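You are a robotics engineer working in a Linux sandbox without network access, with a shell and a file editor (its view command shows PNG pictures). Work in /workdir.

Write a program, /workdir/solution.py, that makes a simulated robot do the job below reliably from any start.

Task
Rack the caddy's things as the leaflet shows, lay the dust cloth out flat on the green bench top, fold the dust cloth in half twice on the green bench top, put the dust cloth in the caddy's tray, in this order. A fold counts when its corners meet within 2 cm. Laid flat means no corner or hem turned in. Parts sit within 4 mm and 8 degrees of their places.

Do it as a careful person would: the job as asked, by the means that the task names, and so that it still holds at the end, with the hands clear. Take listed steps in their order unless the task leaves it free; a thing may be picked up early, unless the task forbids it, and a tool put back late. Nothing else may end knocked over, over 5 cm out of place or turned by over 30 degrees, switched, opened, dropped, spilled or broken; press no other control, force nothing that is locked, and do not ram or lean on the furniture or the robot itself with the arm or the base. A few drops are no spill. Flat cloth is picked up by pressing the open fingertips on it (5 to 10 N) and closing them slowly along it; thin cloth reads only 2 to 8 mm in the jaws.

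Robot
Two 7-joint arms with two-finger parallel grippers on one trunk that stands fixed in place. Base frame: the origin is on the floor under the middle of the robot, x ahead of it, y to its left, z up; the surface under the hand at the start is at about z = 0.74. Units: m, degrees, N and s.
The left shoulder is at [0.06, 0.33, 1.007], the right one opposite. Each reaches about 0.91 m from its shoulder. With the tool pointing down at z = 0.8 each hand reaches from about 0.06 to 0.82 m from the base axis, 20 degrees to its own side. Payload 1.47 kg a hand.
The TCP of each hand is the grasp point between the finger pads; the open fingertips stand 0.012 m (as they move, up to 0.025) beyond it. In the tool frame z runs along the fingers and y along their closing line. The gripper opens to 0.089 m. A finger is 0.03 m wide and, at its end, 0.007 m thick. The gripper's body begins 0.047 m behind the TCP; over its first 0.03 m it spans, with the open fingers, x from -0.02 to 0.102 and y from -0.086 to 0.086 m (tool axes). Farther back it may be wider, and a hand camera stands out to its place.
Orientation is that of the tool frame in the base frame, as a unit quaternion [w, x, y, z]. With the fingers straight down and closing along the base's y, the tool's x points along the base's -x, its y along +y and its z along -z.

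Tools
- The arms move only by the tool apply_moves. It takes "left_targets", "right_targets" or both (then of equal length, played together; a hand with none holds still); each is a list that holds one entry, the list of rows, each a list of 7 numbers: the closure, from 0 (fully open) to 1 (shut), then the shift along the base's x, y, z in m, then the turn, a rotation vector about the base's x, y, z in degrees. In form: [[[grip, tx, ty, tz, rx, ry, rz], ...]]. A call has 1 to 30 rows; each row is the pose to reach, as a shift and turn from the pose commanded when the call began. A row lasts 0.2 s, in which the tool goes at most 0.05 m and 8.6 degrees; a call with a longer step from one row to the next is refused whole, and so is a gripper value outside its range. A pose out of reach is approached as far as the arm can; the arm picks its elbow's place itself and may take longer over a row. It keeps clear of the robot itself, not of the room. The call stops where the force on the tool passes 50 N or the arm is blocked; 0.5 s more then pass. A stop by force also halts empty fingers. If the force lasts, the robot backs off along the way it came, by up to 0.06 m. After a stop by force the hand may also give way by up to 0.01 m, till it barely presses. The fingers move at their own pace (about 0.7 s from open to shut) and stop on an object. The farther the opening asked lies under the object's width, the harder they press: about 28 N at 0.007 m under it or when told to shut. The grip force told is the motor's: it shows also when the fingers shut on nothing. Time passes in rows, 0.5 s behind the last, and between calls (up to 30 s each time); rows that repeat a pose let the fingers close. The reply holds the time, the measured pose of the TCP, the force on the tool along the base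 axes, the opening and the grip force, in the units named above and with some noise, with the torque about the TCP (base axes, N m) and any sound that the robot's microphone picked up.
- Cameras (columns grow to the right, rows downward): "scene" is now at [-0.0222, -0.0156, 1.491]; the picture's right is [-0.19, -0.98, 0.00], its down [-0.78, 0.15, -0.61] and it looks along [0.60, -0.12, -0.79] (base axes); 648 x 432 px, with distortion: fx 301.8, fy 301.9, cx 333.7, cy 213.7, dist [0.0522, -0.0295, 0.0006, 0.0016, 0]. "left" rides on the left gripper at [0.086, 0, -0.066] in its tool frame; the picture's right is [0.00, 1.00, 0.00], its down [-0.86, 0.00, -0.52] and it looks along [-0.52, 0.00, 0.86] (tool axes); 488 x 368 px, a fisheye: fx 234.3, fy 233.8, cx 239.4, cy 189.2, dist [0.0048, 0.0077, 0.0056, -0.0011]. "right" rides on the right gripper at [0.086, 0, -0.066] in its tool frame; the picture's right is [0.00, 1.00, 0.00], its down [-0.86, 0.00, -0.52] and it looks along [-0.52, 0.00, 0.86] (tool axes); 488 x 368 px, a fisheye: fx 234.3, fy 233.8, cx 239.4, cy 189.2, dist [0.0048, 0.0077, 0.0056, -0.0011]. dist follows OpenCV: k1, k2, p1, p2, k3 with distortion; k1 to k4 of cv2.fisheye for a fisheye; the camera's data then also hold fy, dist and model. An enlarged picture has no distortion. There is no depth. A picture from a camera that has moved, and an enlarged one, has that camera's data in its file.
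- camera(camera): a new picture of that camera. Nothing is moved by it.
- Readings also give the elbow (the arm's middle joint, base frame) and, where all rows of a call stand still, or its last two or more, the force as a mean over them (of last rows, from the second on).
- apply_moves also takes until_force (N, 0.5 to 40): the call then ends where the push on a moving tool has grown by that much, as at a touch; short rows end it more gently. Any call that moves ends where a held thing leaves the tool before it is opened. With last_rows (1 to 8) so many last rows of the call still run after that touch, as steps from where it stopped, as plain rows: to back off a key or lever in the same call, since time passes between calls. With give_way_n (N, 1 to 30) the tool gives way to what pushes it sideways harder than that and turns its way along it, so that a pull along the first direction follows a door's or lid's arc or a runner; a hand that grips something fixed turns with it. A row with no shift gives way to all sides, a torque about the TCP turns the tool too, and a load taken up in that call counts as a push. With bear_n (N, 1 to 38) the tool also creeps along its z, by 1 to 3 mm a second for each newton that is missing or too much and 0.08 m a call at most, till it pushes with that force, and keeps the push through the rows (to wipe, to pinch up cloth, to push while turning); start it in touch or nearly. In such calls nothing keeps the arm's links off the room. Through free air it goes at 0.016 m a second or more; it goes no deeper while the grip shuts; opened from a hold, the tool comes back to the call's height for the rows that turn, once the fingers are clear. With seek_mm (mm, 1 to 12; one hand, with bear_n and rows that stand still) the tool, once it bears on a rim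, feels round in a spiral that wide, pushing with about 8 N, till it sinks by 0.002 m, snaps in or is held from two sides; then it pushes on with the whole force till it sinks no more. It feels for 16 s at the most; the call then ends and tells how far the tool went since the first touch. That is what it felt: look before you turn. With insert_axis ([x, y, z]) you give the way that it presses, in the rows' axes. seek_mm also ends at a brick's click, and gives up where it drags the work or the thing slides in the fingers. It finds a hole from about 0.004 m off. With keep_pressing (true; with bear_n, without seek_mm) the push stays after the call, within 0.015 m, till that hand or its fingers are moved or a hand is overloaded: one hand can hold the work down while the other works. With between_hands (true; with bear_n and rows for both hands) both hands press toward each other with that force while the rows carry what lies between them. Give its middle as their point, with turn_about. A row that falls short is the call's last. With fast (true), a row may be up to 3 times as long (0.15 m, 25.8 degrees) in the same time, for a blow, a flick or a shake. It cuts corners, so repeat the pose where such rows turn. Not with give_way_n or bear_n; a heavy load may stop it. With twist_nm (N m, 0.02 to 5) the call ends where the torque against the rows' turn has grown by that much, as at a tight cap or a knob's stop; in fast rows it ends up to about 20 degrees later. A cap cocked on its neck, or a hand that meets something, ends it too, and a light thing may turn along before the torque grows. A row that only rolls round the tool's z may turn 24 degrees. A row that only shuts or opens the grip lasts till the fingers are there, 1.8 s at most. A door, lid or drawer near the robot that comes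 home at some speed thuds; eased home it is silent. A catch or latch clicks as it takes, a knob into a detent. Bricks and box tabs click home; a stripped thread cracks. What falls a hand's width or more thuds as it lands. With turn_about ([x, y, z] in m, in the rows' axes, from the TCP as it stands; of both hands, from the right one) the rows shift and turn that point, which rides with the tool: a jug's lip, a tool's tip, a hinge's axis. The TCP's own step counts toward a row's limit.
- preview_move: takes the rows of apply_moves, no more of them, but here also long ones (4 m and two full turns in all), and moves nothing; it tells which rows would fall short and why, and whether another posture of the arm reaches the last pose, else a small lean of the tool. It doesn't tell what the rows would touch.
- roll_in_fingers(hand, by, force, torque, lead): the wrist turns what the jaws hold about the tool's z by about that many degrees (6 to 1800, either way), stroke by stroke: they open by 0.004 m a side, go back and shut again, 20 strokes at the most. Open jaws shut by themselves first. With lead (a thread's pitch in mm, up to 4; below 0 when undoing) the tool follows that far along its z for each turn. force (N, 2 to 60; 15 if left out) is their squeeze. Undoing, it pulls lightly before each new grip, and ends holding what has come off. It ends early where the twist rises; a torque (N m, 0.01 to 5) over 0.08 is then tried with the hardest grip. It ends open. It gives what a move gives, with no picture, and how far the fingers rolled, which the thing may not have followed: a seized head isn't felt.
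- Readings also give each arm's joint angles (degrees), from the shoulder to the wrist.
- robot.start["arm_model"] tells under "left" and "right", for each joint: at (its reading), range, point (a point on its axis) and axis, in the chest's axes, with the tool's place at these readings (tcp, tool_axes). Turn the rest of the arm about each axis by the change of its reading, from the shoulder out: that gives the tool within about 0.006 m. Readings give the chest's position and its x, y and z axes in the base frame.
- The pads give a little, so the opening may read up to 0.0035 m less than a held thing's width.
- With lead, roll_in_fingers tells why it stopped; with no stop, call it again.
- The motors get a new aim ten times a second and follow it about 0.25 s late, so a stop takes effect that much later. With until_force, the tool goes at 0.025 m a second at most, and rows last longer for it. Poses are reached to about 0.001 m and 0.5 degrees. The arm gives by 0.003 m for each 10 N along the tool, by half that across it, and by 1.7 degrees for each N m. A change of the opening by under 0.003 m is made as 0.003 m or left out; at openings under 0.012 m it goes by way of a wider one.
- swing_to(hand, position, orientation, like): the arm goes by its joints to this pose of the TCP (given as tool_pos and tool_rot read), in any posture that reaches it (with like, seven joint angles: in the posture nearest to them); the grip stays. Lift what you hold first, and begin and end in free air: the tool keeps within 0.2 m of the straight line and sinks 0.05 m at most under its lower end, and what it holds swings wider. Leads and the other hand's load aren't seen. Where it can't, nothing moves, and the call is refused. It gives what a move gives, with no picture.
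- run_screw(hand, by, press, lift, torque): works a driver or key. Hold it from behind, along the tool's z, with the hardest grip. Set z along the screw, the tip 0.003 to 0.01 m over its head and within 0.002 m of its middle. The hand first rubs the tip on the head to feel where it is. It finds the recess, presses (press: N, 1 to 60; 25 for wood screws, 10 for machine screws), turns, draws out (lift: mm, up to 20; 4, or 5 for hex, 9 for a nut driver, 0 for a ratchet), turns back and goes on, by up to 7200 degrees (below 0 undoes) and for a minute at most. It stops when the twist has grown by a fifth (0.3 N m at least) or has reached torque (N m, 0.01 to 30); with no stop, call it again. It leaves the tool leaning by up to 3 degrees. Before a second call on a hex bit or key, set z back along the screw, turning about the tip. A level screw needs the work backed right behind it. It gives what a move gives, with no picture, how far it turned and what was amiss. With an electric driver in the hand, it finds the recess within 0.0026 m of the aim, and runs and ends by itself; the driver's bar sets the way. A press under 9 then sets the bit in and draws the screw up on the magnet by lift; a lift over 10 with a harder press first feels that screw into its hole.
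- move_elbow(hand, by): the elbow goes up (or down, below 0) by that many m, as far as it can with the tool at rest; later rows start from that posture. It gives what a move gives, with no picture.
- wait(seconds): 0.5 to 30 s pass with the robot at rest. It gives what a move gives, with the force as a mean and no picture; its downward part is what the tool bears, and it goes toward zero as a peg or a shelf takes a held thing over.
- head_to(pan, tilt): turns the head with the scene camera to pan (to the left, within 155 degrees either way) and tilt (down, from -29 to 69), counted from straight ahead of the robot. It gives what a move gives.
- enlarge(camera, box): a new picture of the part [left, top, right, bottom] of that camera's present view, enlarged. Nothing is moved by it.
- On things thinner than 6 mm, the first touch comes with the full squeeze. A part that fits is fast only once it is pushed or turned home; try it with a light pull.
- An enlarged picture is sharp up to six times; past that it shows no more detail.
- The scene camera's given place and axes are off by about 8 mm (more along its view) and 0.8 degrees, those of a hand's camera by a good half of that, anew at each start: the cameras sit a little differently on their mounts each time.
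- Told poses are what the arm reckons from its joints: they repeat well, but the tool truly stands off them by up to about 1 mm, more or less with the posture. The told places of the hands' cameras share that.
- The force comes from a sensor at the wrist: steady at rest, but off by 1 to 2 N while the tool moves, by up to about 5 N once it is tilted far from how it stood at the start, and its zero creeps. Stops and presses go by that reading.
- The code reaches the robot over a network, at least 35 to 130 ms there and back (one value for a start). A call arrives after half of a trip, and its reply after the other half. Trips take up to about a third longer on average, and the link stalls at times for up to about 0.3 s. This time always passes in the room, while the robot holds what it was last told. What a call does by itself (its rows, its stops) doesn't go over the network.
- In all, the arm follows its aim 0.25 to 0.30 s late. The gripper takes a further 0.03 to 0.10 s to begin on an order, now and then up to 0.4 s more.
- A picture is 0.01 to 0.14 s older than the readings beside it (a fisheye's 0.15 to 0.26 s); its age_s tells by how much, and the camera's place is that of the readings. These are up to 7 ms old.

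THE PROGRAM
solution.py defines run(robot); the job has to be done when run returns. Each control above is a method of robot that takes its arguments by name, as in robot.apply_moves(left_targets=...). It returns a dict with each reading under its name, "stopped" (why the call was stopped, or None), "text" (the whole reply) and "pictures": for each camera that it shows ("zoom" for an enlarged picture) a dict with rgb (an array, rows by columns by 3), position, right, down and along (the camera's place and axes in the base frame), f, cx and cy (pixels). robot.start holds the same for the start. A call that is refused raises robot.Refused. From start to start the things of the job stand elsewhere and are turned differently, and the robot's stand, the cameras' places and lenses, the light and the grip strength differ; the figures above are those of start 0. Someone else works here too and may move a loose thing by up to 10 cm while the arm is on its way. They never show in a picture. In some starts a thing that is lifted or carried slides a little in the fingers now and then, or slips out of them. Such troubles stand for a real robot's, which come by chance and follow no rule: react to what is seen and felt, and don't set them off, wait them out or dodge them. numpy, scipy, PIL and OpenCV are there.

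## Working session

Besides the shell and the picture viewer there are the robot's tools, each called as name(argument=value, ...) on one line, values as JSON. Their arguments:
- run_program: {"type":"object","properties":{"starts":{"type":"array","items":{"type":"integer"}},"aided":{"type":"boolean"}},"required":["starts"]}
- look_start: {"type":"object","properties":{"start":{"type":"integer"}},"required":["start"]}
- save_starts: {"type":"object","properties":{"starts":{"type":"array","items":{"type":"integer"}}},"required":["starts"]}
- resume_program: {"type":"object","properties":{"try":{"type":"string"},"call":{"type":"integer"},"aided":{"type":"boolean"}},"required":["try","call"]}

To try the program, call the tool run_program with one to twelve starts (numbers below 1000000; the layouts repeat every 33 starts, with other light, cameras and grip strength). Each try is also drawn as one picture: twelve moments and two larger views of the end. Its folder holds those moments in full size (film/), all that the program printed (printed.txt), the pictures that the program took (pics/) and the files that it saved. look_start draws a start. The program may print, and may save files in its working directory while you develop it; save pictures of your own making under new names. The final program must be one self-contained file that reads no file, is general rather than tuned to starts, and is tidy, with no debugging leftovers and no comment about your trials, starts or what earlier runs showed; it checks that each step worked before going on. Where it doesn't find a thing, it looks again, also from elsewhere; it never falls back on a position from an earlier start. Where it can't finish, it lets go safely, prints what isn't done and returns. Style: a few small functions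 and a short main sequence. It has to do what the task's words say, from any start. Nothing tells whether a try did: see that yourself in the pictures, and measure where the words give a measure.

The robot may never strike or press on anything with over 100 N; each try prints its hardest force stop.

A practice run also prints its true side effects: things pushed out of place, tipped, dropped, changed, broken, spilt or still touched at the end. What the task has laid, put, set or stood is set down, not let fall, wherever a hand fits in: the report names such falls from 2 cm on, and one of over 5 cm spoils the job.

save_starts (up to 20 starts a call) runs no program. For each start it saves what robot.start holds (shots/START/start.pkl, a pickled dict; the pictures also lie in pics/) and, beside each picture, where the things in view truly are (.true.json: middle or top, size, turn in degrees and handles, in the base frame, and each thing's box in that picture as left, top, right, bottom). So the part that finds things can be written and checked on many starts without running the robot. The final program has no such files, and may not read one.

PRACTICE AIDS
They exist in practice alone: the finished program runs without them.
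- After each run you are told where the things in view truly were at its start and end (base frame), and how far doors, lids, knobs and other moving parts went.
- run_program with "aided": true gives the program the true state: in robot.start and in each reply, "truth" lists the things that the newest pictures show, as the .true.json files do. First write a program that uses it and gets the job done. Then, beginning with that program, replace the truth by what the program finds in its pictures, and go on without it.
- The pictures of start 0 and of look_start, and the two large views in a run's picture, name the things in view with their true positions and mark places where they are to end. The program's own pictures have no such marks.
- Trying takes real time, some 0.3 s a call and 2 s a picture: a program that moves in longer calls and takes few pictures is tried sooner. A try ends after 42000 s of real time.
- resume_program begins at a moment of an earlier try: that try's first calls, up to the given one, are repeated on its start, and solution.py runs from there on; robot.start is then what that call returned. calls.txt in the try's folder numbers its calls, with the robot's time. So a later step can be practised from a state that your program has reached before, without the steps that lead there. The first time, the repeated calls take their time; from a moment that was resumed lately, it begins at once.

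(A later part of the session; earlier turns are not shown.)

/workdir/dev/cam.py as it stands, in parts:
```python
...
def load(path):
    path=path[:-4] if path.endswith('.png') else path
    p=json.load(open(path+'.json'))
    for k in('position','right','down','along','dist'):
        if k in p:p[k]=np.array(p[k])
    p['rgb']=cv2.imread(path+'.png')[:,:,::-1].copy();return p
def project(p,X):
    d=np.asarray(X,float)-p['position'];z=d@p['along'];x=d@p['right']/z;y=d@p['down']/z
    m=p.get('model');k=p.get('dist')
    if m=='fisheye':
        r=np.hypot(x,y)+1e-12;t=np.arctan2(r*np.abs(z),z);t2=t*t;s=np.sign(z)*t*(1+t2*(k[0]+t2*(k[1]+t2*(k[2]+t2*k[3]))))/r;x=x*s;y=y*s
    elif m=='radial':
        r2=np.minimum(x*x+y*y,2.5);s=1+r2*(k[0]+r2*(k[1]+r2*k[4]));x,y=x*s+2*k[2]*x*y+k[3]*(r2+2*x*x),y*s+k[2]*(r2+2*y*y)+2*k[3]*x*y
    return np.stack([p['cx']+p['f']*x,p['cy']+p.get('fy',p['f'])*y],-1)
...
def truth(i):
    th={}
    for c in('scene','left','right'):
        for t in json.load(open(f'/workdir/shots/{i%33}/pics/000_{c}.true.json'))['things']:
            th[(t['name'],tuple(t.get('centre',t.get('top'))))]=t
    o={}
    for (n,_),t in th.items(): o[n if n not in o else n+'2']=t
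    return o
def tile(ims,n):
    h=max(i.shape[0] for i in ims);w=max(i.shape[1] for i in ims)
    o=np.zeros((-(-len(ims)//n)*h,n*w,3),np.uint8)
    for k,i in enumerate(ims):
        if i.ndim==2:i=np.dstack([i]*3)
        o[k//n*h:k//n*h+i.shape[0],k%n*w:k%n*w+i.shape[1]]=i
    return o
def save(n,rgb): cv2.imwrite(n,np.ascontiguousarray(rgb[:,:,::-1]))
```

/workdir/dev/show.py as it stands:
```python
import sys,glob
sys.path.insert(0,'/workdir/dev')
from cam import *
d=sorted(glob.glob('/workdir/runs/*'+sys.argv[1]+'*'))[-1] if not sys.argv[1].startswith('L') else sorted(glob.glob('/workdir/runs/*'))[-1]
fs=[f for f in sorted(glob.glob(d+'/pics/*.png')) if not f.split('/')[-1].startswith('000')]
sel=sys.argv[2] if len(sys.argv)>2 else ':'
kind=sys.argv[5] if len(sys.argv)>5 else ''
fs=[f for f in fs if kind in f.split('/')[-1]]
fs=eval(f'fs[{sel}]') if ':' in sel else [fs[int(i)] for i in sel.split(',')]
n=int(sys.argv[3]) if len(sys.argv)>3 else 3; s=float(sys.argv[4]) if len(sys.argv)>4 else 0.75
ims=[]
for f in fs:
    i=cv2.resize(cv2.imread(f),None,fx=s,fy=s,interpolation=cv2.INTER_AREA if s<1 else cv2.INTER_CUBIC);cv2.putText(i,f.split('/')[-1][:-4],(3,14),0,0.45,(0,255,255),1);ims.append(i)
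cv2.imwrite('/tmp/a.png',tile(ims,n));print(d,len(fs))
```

run_program(starts=[0,34,35,42,18,30], aided=true)

```text
start 0: the program ran to its end; ended at 155 s after 83 calls; force stops 0; side effects: none; picture: runs/007_start0/film.png
truly, at the start (base frame, m): blue tester pot middle [0.452, -0.427, 0.774], turned -7.0 degrees; green tester pot middle [0.47, -0.282, 0.774], turned -7.0 degrees; red tester pot middle [0.615, -0.3, 0.774], turned -7.0 degrees; roller sleeve middle [0.606, -0.373, 0.796], turned -97.0 degrees; roller sleeve middle [0.597, -0.445, 0.796], turned -97.0 degrees; yellow edging tape middle [0.539, -0.324, 0.758], turned -97.0 degrees; purple edging tape middle [0.529, -0.403, 0.758], turned -97.0 degrees; sanding sponge middle [0.461, -0.355, 0.783], turned 173.0 degrees; dust cloth middle [0.606, 0.198, 0.757], its own corners [[0.7, 0.323, 0.745], [0.493, 0.284, 0.745], [0.498, 0.08, 0.755], [0.723, 0.114, 0.745]], 43% lying open; green bench top top [0.721, -0.12, 0.74], turned -90.0 degrees; caddy's tray top [0.534, -0.364, 0.746], turned -97.0 degrees; cloth tray middle [0.606, 0.196, 0.748], turned -81.0 degrees; paint caddy middle [0.59, -0.371, 0.775], turned -97.0 degrees; leaflet middle [0.898, -0.043, 0.873], turned -92.0 degrees
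truly, at the end (base frame, m): blue tester pot middle [0.452, -0.427, 0.774], turned -7.0 degrees; green tester pot middle [0.47, -0.282, 0.774], turned -7.0 degrees; red tester pot middle [0.615, -0.3, 0.774], turned -7.0 degrees; roller sleeve middle [0.606, -0.373, 0.796], turned -97.0 degrees; roller sleeve middle [0.597, -0.445, 0.796], turned -97.0 degrees; yellow edging tape middle [0.539, -0.324, 0.758], turned -97.0 degrees; purple edging tape middle [0.529, -0.403, 0.758], turned -97.0 degrees; sanding sponge middle [0.461, -0.355, 0.783], turned 173.0 degrees; dust cloth middle [0.606, 0.198, 0.757], its own corners [[0.7, 0.323, 0.745], [0.493, 0.284, 0.745], [0.498, 0.08, 0.755], [0.723, 0.114, 0.745]], 43% lying open; green bench top top [0.721, -0.12, 0.74], turned -90.0 degrees; caddy's tray top [0.534, -0.364, 0.746], turned -97.0 degrees; paint caddy middle [0.59, -0.371, 0.775], turned -97.0 degrees
] F[-2.9, 2.2, 7.4] w0.0703 g2.8 
stopped: stopped in row 3 (left hand): the held thing left the tool; the commanded pose is now the measured one
stopped: stopped in row 4 (left hand): the force on the tool changed by as much as was asked; the commanded pose now lies on the row's line, as far along as the tool got
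w t=75.8 l:[0.5001, 0.0003, 0.7628] [0.0, 0.0, -0.0] F[-2.3, 1.4, 6.3] w0.0504 g1.3 
stopped: stopped in row 3 (left hand): the force on the tool changed by as much as was asked; the commanded pose now lies on the row's line, as far along as the tool got
w t=80.6 l:[0.5002, 0.0001, 0.7645] [0.0, 0.0, 0.0] F[-2.4, 1.9, 6.0] w0.0347 g1.1 
stopped: stopped in row 3 (left hand): the force on the tool changed by as much as was asked; the commanded pose now lies on the row's line, as far along as the tool got
w t=85.3 l:[0.5, -0.0004, 0.765] [-0.0, 0.0, 0.0] F[-2.4, 2.1, 6.1] w0.0203 g0.0 
stopped: stopped in row 4 (left hand): the force on the tool changed by as much as was asked; the commanded pose now lies on the row's line, as far along as the tool got
w t=90.2 l:[0.5003, 0.0003, 0.7641] [0.0, 0.0, 0.0] F[-3.1, 2.7, 7.8] w0.0 g22.8 
stopped: stopped in row 21 (right hand): the force on the tool changed by as much as was asked; the commanded pose now lies on the row's line, as far along as the tool got
(0.04, 0.222) t=116.6 r:[0.7494, -0.4316, 0.7902] [-7.0, -0.0, 0.0] F[-0.3, 0.1, 1.6] w0.0 g22.1 
stopped: stopped in row 24 (right hand): the force on the tool changed by as much as was asked; the commanded pose now lies on the row's line, as far along as the tool got
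(0.073, 0.146) t=127.5 r:[0.6691, -0.4555, 0.7704] [-7.0, 0.0, -0.0] F[0.1, 0.2, -0.1] w0.0 g18.3 
stopped: stopped in row 12 (right hand): the force on the tool changed by as much as was asked; the commanded pose now lies on the row's line, as far along as the tool got
(-0.04, 0.2) t=136.3 r:[0.7375, -0.3494, 0.833] [-7.0, -0.0, 0.0] F[-0.2, 0.1, 0.1] w0.0 g18.5 
stopped: stopped in row 9 (right hand): the force on the tool changed by as much as was asked; the commanded pose now lies on the row's line, as far along as the tool got
(0, -0.114) t=145.0 r:[0.4213, -0.3504, 0.8454] [-7.0, 0.0, -0.0] F[0.0, 0.1, -0.2] w0.0 g18.9 
stopped: stopped in row 12 (right hand): the force on the tool changed by as much as was asked; the commanded pose now lies on the row's line, as far along as the tool got
(0.09, 0.2) t=154.1 r:[0.7208, -0.478, 0.835] [-7.0, 0.0, -0.0] F[0.9, 0.0, 1.6] w0.0 g19.0

start 34: the program ran to its end; ended at 42 s after 27 calls; force stops 0; side effects: none; picture: runs/007_start34/film.png
truly, at the start (base frame, m): blue tester pot middle [0.573, -0.278, 0.774], turned -121.0 degrees; green tester pot middle [0.699, -0.352, 0.774], turned -121.0 degrees; red tester pot middle [0.625, -0.478, 0.774], turned -121.0 degrees; roller sleeve middle [0.562, -0.441, 0.796], turned 149.0 degrees; roller sleeve middle [0.499, -0.403, 0.796], turned 149.0 degrees; yellow edging tape middle [0.634, -0.398, 0.758], turned 149.0 degrees; purple edging tape middle [0.565, -0.357, 0.758], turned 149.0 degrees; sanding sponge middle [0.636, -0.315, 0.783], turned 59.0 degrees; dust cloth middle [0.593, 0.341, 0.757], its own corners [[0.716, 0.437, 0.745], [0.506, 0.453, 0.745], [0.458, 0.255, 0.755], [0.684, 0.23, 0.745]], 42% lying open; green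 bench top top [0.721, 0.03, 0.74], turned -90.0 degrees; caddy's tray top [0.599, -0.378, 0.746], turned 149.0 degrees; leaflet middle [0.889, 0.111, 0.873], turned -89.0 degrees; cloth tray middle [0.593, 0.339, 0.748], turned -96.0 degrees; paint caddy middle [0.57, -0.427, 0.775], turned 149.0 degrees
truly, at the end (base frame, m): blue tester pot middle [0.573, -0.278, 0.774], turned -121.0 degrees; green tester pot middle [0.699, -0.352, 0.774], turned -121.0 degrees; red tester pot middle [0.625, -0.478, 0.774], turned -121.0 degrees; roller sleeve middle [0.562, -0.441, 0.796], turned 149.0 degrees; roller sleeve middle [0.499, -0.403, 0.796], turned 149.0 degrees; yellow edging tape middle [0.634, -0.398, 0.758], turned 149.0 degrees; purple edging tape middle [0.565, -0.357, 0.758], turned 149.0 degrees; sanding sponge middle [0.636, -0.315, 0.783], turned 59.0 degrees; dust cloth middle [0.593, 0.341, 0.757], its own corners [[0.716, 0.437, 0.745], [0.506, 0.453, 0.745], [0.458, 0.255, 0.755], [0.684, 0.23, 0.745]], 42% lying open; green bench top top [0.721, 0.03, 0.74], turned -90.0 degrees; caddy's tray top [0.599, -0.378, 0.746], turned 149.0 degrees; cloth tray middle [0.593, 0.339, 0.748], turned -96.0 degrees; leaflet middle [0.889, 0.111, 0.873], turned -89.0 degrees
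/workdir/runs/007_start34

start 35: the program ran to its end; ended at 44 s after 27 calls; force stops 0; side effects: none; picture: runs/007_start35/film.png
truly, at the start (base frame, m): blue tester pot middle [0.77, -0.356, 0.774], turned 174.0 degrees; green tester pot middle [0.755, -0.501, 0.774], turned 174.0 degrees; red tester pot middle [0.61, -0.487, 0.774], turned 174.0 degrees; roller sleeve middle [0.617, -0.414, 0.796], turned 84.0 degrees; roller sleeve middle [0.625, -0.342, 0.796], turned 84.0 degrees; yellow edging tape middle [0.686, -0.461, 0.758], turned 84.0 degrees; purple edging tape middle [0.694, -0.382, 0.758], turned 84.0 degrees; sanding sponge middle [0.763, -0.429, 0.783], turned -6.0 degrees; dust cloth middle [0.575, 0.127, 0.757], its own corners [[0.709, 0.208, 0.745], [0.502, 0.249, 0.745], [0.431, 0.059, 0.755], [0.652, 0.006, 0.745]], 43% lying open; green bench top top [0.721, -0.12, 0.74], turned -90.0 degrees; caddy's tray top [0.69, -0.421, 0.746], turned 84.0 degrees; cloth tray middle [0.575, 0.125, 0.748], turned -103.0 degrees; paint caddy middle [0.633, -0.416, 0.775], turned 84.0 degrees
truly, at the end (base frame, m): blue tester pot middle [0.77, -0.356, 0.774], turned 174.0 degrees; green tester pot middle [0.755, -0.501, 0.774], turned 174.0 degrees; red tester pot middle [0.61, -0.487, 0.774], turned 174.0 degrees; roller sleeve middle [0.617, -0.414, 0.796], turned 84.0 degrees; roller sleeve middle [0.625, -0.342, 0.796], turned 84.0 degrees; yellow edging tape middle [0.686, -0.461, 0.758], turned 84.0 degrees; purple edging tape middle [0.694, -0.382, 0.758], turned 84.0 degrees; sanding sponge middle [0.763, -0.429, 0.783], turned -6.0 degrees; dust cloth middle [0.575, 0.127, 0.757], its own corners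 [[0.709, 0.208, 0.745], [0.502, 0.249, 0.745], [0.431, 0.059, 0.755], [0.652, 0.006, 0.745]], 43% lying open; green bench top top [0.721, -0.12, 0.74], turned -90.0 degrees; caddy's tray top [0.69, -0.421, 0.746], turned 84.0 degrees; cloth tray middle [0.575, 0.125, 0.748], turned -103.0 degrees; leaflet middle [0.935, -0.12, 0.873], turned -90.0 degrees
/workdir/runs/007_start35

start 42: the program ran to its end; ended at 47 s after 28 calls; force stops 0; side effects: none; picture: runs/007_start42/film.png
truly, at the start (base frame, m): blue tester pot middle [0.617, -0.566, 0.774], turned 76.0 degrees; green tester pot middle [0.475, -0.532, 0.774], turned 76.0 degrees; red tester pot middle [0.51, -0.39, 0.774], turned 76.0 degrees; roller sleeve middle [0.581, -0.407, 0.796], turned -14.0 degrees; roller sleeve middle [0.652, -0.424, 0.796], turned -14.0 degrees; yellow edging tape middle [0.525, -0.469, 0.758], turned -14.0 degrees; purple edging tape middle [0.603, -0.488, 0.758], turned -14.0 degrees; sanding sponge middle [0.546, -0.549, 0.783], turned -104.0 degrees; dust cloth middle [0.708, 0.27, 0.757], its own corners [[0.775, 0.411, 0.745], [0.58, 0.331, 0.745], [0.626, 0.133, 0.755], [0.84, 0.212, 0.745]], 43% lying open; green bench top top [0.721, -0.07, 0.74], turned -90.0 degrees; caddy's tray top [0.564, -0.478, 0.746], turned -14.0 degrees; paint caddy middle [0.577, -0.423, 0.775], turned -14.0 degrees; leaflet middle [0.876, -0.132, 0.873], turned -89.0 degrees; cloth tray middle [0.709, 0.268, 0.748], turned -69.0 degrees
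truly, at the end (base frame, m): blue tester pot middle [0.617, -0.566, 0.774], turned 76.0 degrees; green tester pot middle [0.475, -0.532, 0.774], turned 76.0 degrees; red tester pot middle [0.51, -0.39, 0.774], turned 76.0 degrees; roller sleeve middle [0.581, -0.407, 0.796], turned -14.0 degrees; roller sleeve middle [0.652, -0.424, 0.796], turned -14.0 degrees; yellow edging tape middle [0.525, -0.469, 0.758], turned -14.0 degrees; purple edging tape middle [0.603, -0.488, 0.758], turned -14.0 degrees; sanding sponge middle [0.546, -0.549, 0.783], turned -104.0 degrees; dust cloth middle [0.708, 0.27, 0.757], its own corners [[0.775, 0.411, 0.745], [0.58, 0.331, 0.745], [0.626, 0.133, 0.755], [0.84, 0.212, 0.745]], 43% lying open; green bench top top [0.721, -0.07, 0.74], turned -90.0 degrees; caddy's tray top [0.564, -0.478, 0.746], turned -14.0 degrees; cloth tray middle [0.709, 0.268, 0.748], turned -69.0 degrees; leaflet middle [0.876, -0.132, 0.873], turned -89.0 degrees
/workdir/runs/007_start42

start 18: the program ran to its end; ended at 43 s after 27 calls; force stops 0; side effects: none; picture: runs/007_start18/film.png
truly, at the start (base frame, m): blue tester pot middle [0.545, -0.002, 0.774], turned -88.0 degrees; green tester pot middle [0.69, 0.004, 0.774], turned -88.0 degrees; red tester pot middle [0.697, -0.142, 0.774], turned -88.0 degrees; roller sleeve middle [0.624, -0.145, 0.796], turned -178.0 degrees; roller sleeve middle [0.551, -0.148, 0.796], turned -178.0 degrees; yellow edging tape middle [0.661, -0.07, 0.758], turned -178.0 degrees; purple edging tape middle [0.58, -0.074, 0.758], turned -178.0 degrees; sanding sponge middle [0.618, 0.001, 0.783], turned 92.0 degrees; dust cloth middle [0.691, 0.281, 0.757], its own corners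 [[0.827, 0.358, 0.745], [0.621, 0.404, 0.745], [0.546, 0.215, 0.755], [0.766, 0.158, 0.745]], 42% lying open; green bench top top [0.821, 0.03, 0.74], turned -90.0 degrees; caddy's tray top [0.621, -0.072, 0.746], turned -178.0 degrees; paint caddy middle [0.623, -0.129, 0.775], turned -178.0 degrees; cloth tray middle [0.691, 0.278, 0.748], turned -104.0 degrees
truly, at the end (base frame, m): blue tester pot middle [0.545, -0.002, 0.774], turned -88.0 degrees; green tester pot middle [0.69, 0.004, 0.774], turned -88.0 degrees; red tester pot middle [0.697, -0.142, 0.774], turned -88.0 degrees; roller sleeve middle [0.624, -0.145, 0.796], turned -178.0 degrees; roller sleeve middle [0.551, -0.148, 0.796], turned -178.0 degrees; yellow edging tape middle [0.661, -0.07, 0.758], turned -178.0 degrees; purple edging tape middle [0.58, -0.074, 0.758], turned -178.0 degrees; sanding sponge middle [0.618, 0.001, 0.783], turned 92.0 degrees; dust cloth middle [0.691, 0.281, 0.757], its own corners [[0.827, 0.358, 0.745], [0.621, 0.404, 0.745], [0.546, 0.215, 0.755], [0.766, 0.158, 0.745]], 42% lying open; green bench top top [0.821, 0.03, 0.74], turned -90.0 degrees; caddy's tray top [0.621, -0.072, 0.746], turned -178.0 degrees; cloth tray middle [0.691, 0.278, 0.748], turned -104.0 degrees; leaflet middle [1.016, 0.113, 0.873], turned -94.0 degrees; paint caddy middle [0.623, -0.129, 0.775], turned -178.0 degrees
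/workdir/runs/007_start18

start 30: the program ran to its end; ended at 47 s after 28 calls; force stops 0; side effects: none; picture: runs/007_start30/film.png
truly, at the start (base frame, m): blue tester pot middle [0.819, -0.494, 0.774], turned 131.0 degrees; green tester pot middle [0.709, -0.59, 0.774], turned 131.0 degrees; red tester pot middle [0.613, -0.48, 0.774], turned 131.0 degrees; roller sleeve middle [0.667, -0.432, 0.796], turned 41.0 degrees; roller sleeve middle [0.722, -0.384, 0.796], turned 41.0 degrees; yellow edging tape middle [0.685, -0.513, 0.758], turned 41.0 degrees; purple edging tape middle [0.746, -0.46, 0.758], turned 41.0 degrees; sanding sponge middle [0.764, -0.542, 0.783], turned -49.0 degrees; dust cloth middle [0.573, 0.283, 0.757], its own corners [[0.652, 0.417, 0.745], [0.451, 0.356, 0.745], [0.479, 0.154, 0.755], [0.698, 0.213, 0.745]], 43% lying open; green bench top top [0.671, 0.03, 0.74], turned -90.0 degrees; caddy's tray top [0.716, -0.487, 0.746], turned 41.0 degrees; paint caddy middle [0.678, -0.444, 0.775], turned 41.0 degrees
truly, at the end (base frame, m): blue tester pot middle [0.819, -0.494, 0.774], turned 131.0 degrees; green tester pot middle [0.709, -0.59, 0.774], turned 131.0 degrees; red tester pot middle [0.613, -0.48, 0.774], turned 131.0 degrees; roller sleeve middle [0.667, -0.432, 0.796], turned 41.0 degrees; roller sleeve middle [0.722, -0.384, 0.796], turned 41.0 degrees; yellow edging tape middle [0.685, -0.513, 0.758], turned 41.0 degrees; purple edging tape middle [0.746, -0.46, 0.758], turned 41.0 degrees; sanding sponge middle [0.764, -0.542, 0.783], turned -49.0 degrees; dust cloth middle [0.573, 0.283, 0.757], its own corners [[0.652, 0.417, 0.745], [0.451, 0.356, 0.745], [0.479, 0.154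, 0.755], [0.698, 0.213, 0.745]], 43% lying open; green bench top top [0.671, 0.03, 0.74], turned -90.0 degrees; caddy's tray top [0.716, -0.487, 0.746], turned 41.0 degrees; cloth tray middle [0.574, 0.281, 0.748], turned -74.0 degrees; leaflet middle [0.883, 0.076, 0.873], turned -90.0 degrees
/workdir/runs/007_start30
```

```bash
cd /workdir; ls runs | tail -6; python3 dev/show.py 007_start0 : 4 0.6
```

```text
007_start0
007_start18
007_start30
007_start34
007_start35
007_start42
/workdir/runs/007_start0 19
```

View /tmp/a.png

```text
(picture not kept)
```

```bash
cd /workdir; grep -E "^w " runs/007_start0/printed.txt | cut -c1-110; cd dev; cat ../runs/007_start0/pics/023_zoom.json; python3 - <<'E'
from cam import *
ims=[]
for s in (0,34,35,42,18,30):
    p=load(f'/workdir/runs/007_start{s}/pics/007_zoom'); ims.append(cv2.resize(p['rgb'],None,fx=0.7,fy=0.7,interpolation=cv2.INTER_AREA))
save('/tmp/a.png',tile(ims,3))
def rect(p,T,z,res=0.00025):
    a=np.radians(T['yaw']);U,V=np.meshgrid(np.arange(-0.13,0.13,res),np.arange(0.245,0.10,-res))
    X=np.stack([T['top'][0]+U*np.cos(a)-V*np.sin(a),T['top'][1]+U*np.sin(a)+V*np.cos(a),U*0+z],-1)
    u=project(p,X).astype(np.float32);o=cv2.remap(p['rgb'],u[...,0],u[...,1],cv2.INTER_CUBIC)
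    return o
save('/tmp/b.png',rect(load('/workdir/runs/007_start0/pics/023_zoom'),truth(0)["caddy's tray"],0.766))
E
```

```text
w t=66.4 l:[0.5002, -0.0004, 0.752] [-0.0, 0.0, 0.0] F[-2.8, 1.7, 6.2] w0.0892 g0.3 
w t=71.5 l:[0.4999, -0.0003, 0.7584] [-0.0, 0.0, 0.0] F[-2.9, 2.2, 7.4] w0.0703 g2.8 
w t=75.8 l:[0.5001, 0.0003, 0.7628] [0.0, 0.0, -0.0] F[-2.3, 1.4, 6.3] w0.0504 g1.3 
w t=80.6 l:[0.5002, 0.0001, 0.7645] [0.0, 0.0, 0.0] F[-2.4, 1.9, 6.0] w0.0347 g1.1 
w t=85.3 l:[0.5, -0.0004, 0.765] [-0.0, 0.0, 0.0] F[-2.4, 2.1, 6.1] w0.0203 g0.0 
w t=90.2 l:[0.5003, 0.0003, 0.7641] [0.0, 0.0, 0.0] F[-3.1, 2.7, 7.8] w0.0 g22.8 
{"position": [0.7228, -0.3879, 0.9968], "right": [-0.1208, -0.9926, -0.003], "down": [-0.8498, 0.1019, 0.5172], "along": [-0.513, 0.065, -0.8559], "f": 244.8, "cx": 233.1, "cy": 377.3, "age_s": 0.165}
```

View /tmp/a.png

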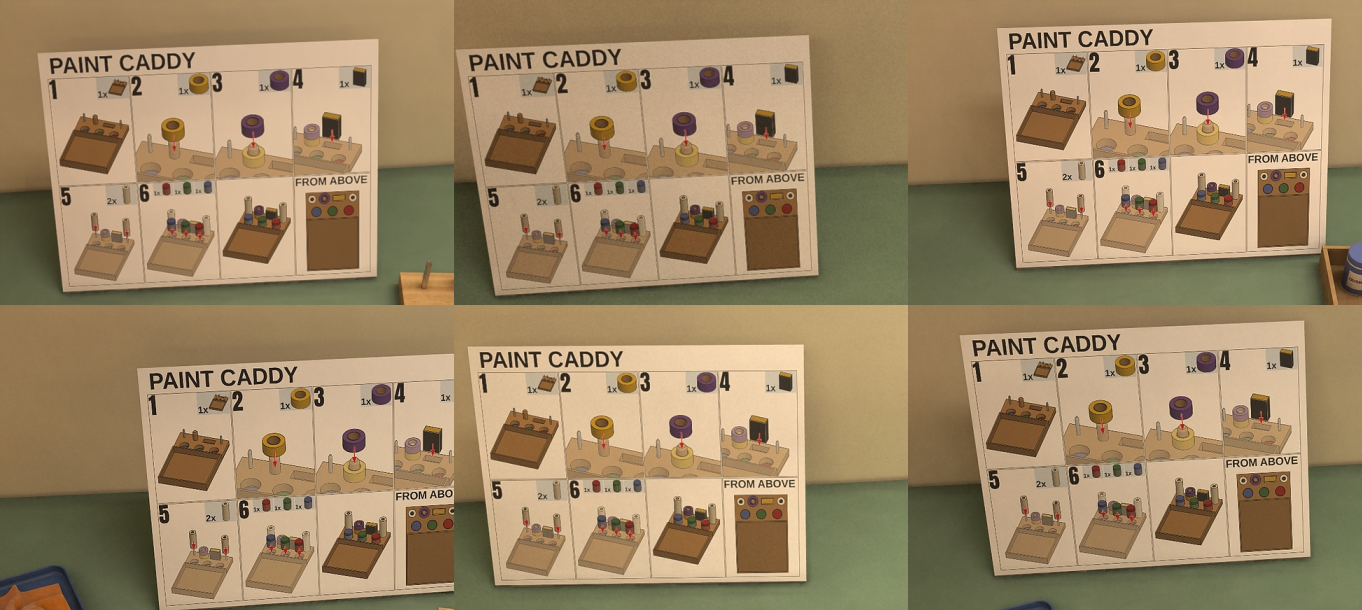

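View /tmp/b.png

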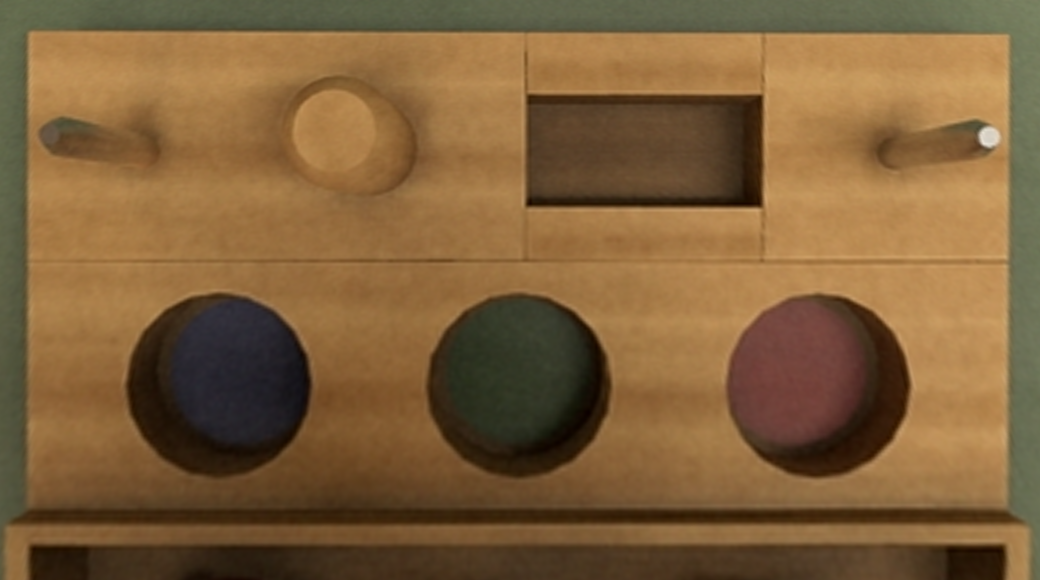

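```bash
cd /workdir
cd dev; python3 - <<'E'
from cam import *
np.set_printoptions(linewidth=200,precision=2,suppress=True)
S={}
for i in range(33):
    T=truth(i);tr=T["caddy's tray"];a=np.radians(tr['yaw']);R=np.array([[np.cos(a),-np.sin(a)],[np.sin(a),np.cos(a)]])
    for c in('scene','left','right'):
        p=load(f'/workdir/shots/{i}/pics/000_{c}');im=cv2.GaussianBlur(p['rgb'],(0,0),0.8).astype(float)
        r,g,b=im.transpose(2,0,1);m=(g>r*1.0)&(g>b*1.1)&(g>50)
        if m.sum()<500: print('few',i,c,m.sum());continue
        ref=np.median(im[m],0);S.setdefault(('bench',c),[]).append(ref)
        vis={t['name'] for t in json.load(open(f'/workdir/shots/{i}/pics/000_{c}.true.json'))['things'] if 'box' in t}
        pts={n:[*t['centre'][:2],t['foot_top_z'][1]] for n,t in T.items() if ('pot' in n or 'sponge' in n) and n in vis}
        for n in('yellow edging tape','purple edging tape'):
            if n in vis:pts[n]=[T[n]['centre'][0]+0.019,T[n]['centre'][1],0.77]
        if 'paint caddy' in vis:pts['rack']=[*(np.array(tr['top'][:2])+R@[0.037,0.178]),0.766]
        if 'dust cloth' in vis:pts['cloth']=np.mean(T['dust cloth']['own_corners'],0)+[0.03,0.03,0.02]
        for n,X in pts.items():
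            u=project(p,X).round().astype(int)
            if 0<=u[0]<im.shape[1] and 0<=u[1]<im.shape[0]:S.setdefault((n,'hand' if c!='scene' else c),[]).append(im[u[1],u[0]]/ref*[105,120,85])
for k,v in sorted(S.items()):
    if k[1]=='scene' and k[0] not in('bench','cloth','rack'):continue
    v=np.array(v);print(k,len(v),np.percentile(v,[10,50,90],axis=0).round().astype(int).tolist(),'r/g',np.percentile(v[:,0]/v[:,1],[0,15,50,85,100]),'b/g',np.percentile(v[:,2]/v[:,1],[0,15,50,85,100]))
E
python3 - <<'E'
import sys; sys.path.insert(0,'/workdir/dev')
from cam import *
ims=[]
for s in (34,42,18):
    fs=sorted(glob.glob(f'/workdir/runs/007_start{s}/pics/0[1-9]*_right.png'))
    ims+=[load(fs[k])['rgb'] for k in(0,2,4)]
save('/tmp/a.png',tile(ims,3))
E
```

```text
few 13 scene 145
('bench', 'left') 33 [[114, 120, 85], [123, 133, 97], [137, 145, 107]] r/g [0.89 0.91 0.94 0.97 0.99] b/g [0.7  0.71 0.73 0.75 0.77]
('bench', 'right') 33 [[114, 120, 87], [127, 139, 101], [144, 155, 114]] r/g [0.89 0.91 0.93 0.97 0.99] b/g [0.7  0.71 0.72 0.75 0.76]
('bench', 'scene') 32 [[104, 113, 79], [122, 130, 94], [134, 143, 104]] r/g [0.89 0.91 0.94 0.96 0.97] b/g [0.69 0.7  0.72 0.75 0.77]
('blue tester pot', 'hand') 56 [[88, 96, 114], [105, 116, 143], [114, 127, 155]] r/g [0.87 0.89 0.9  0.92 1.11] b/g [0.75 1.2  1.24 1.26 1.29]
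('cloth', 'hand') 54 [[74, 39, 15], [126, 74, 27], [162, 94, 39]] r/g [1.06 1.59 1.72 1.84 2.04] b/g [0.2  0.31 0.36 0.52 0.72]
('cloth', 'scene') 32 [[91, 48, 18], [127, 75, 28], [154, 93, 40]] r/g [1.13 1.65 1.71 1.82 2.02] b/g [0.31 0.35 0.39 0.47 0.76]
('green tester pot', 'hand') 58 [[71, 94, 50], [90, 125, 69], [100, 135, 74]] r/g [0.68 0.7  0.72 0.79 1.27] b/g [0.46 0.53 0.54 0.58 0.7 ]
('purple edging tape', 'hand') 59 [[104, 79, 62], [130, 100, 100], [143, 113, 126]] r/g [0.94 1.26 1.29 1.34 1.44] b/g [0.48 0.68 1.03 1.21 1.37]
('rack', 'hand') 42 [[111, 81, 44], [178, 142, 84], [193, 159, 95]] r/g [1.15 1.21 1.24 1.28 1.42] b/g [0.42 0.56 0.59 0.61 0.68]
('rack', 'scene') 22 [[106, 81, 43], [191, 155, 91], [204, 172, 107]] r/g [1.03 1.22 1.26 1.34 1.51] b/g [0.33 0.52 0.59 0.62 0.81]
('red tester pot', 'hand') 63 [[147, 55, 38], [167, 60, 43], [176, 87, 67]] r/g [1.05 1.7  2.71 2.92 3.09] b/g [0.61 0.68 0.72 0.75 0.84]
('sanding sponge', 'hand') 57 [[94, 73, 25], [184, 162, 61], [203, 176, 70]] r/g [1.03 1.12 1.15 1.2  1.42] b/g [0.24 0.34 0.4  0.47 0.78]
('yellow edging tape', 'hand') 61 [[107, 81, 44], [161, 140, 63], [197, 183, 78]] r/g [1.   1.1  1.16 1.24 1.32] b/g [0.34 0.39 0.44 0.5  0.85]
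```

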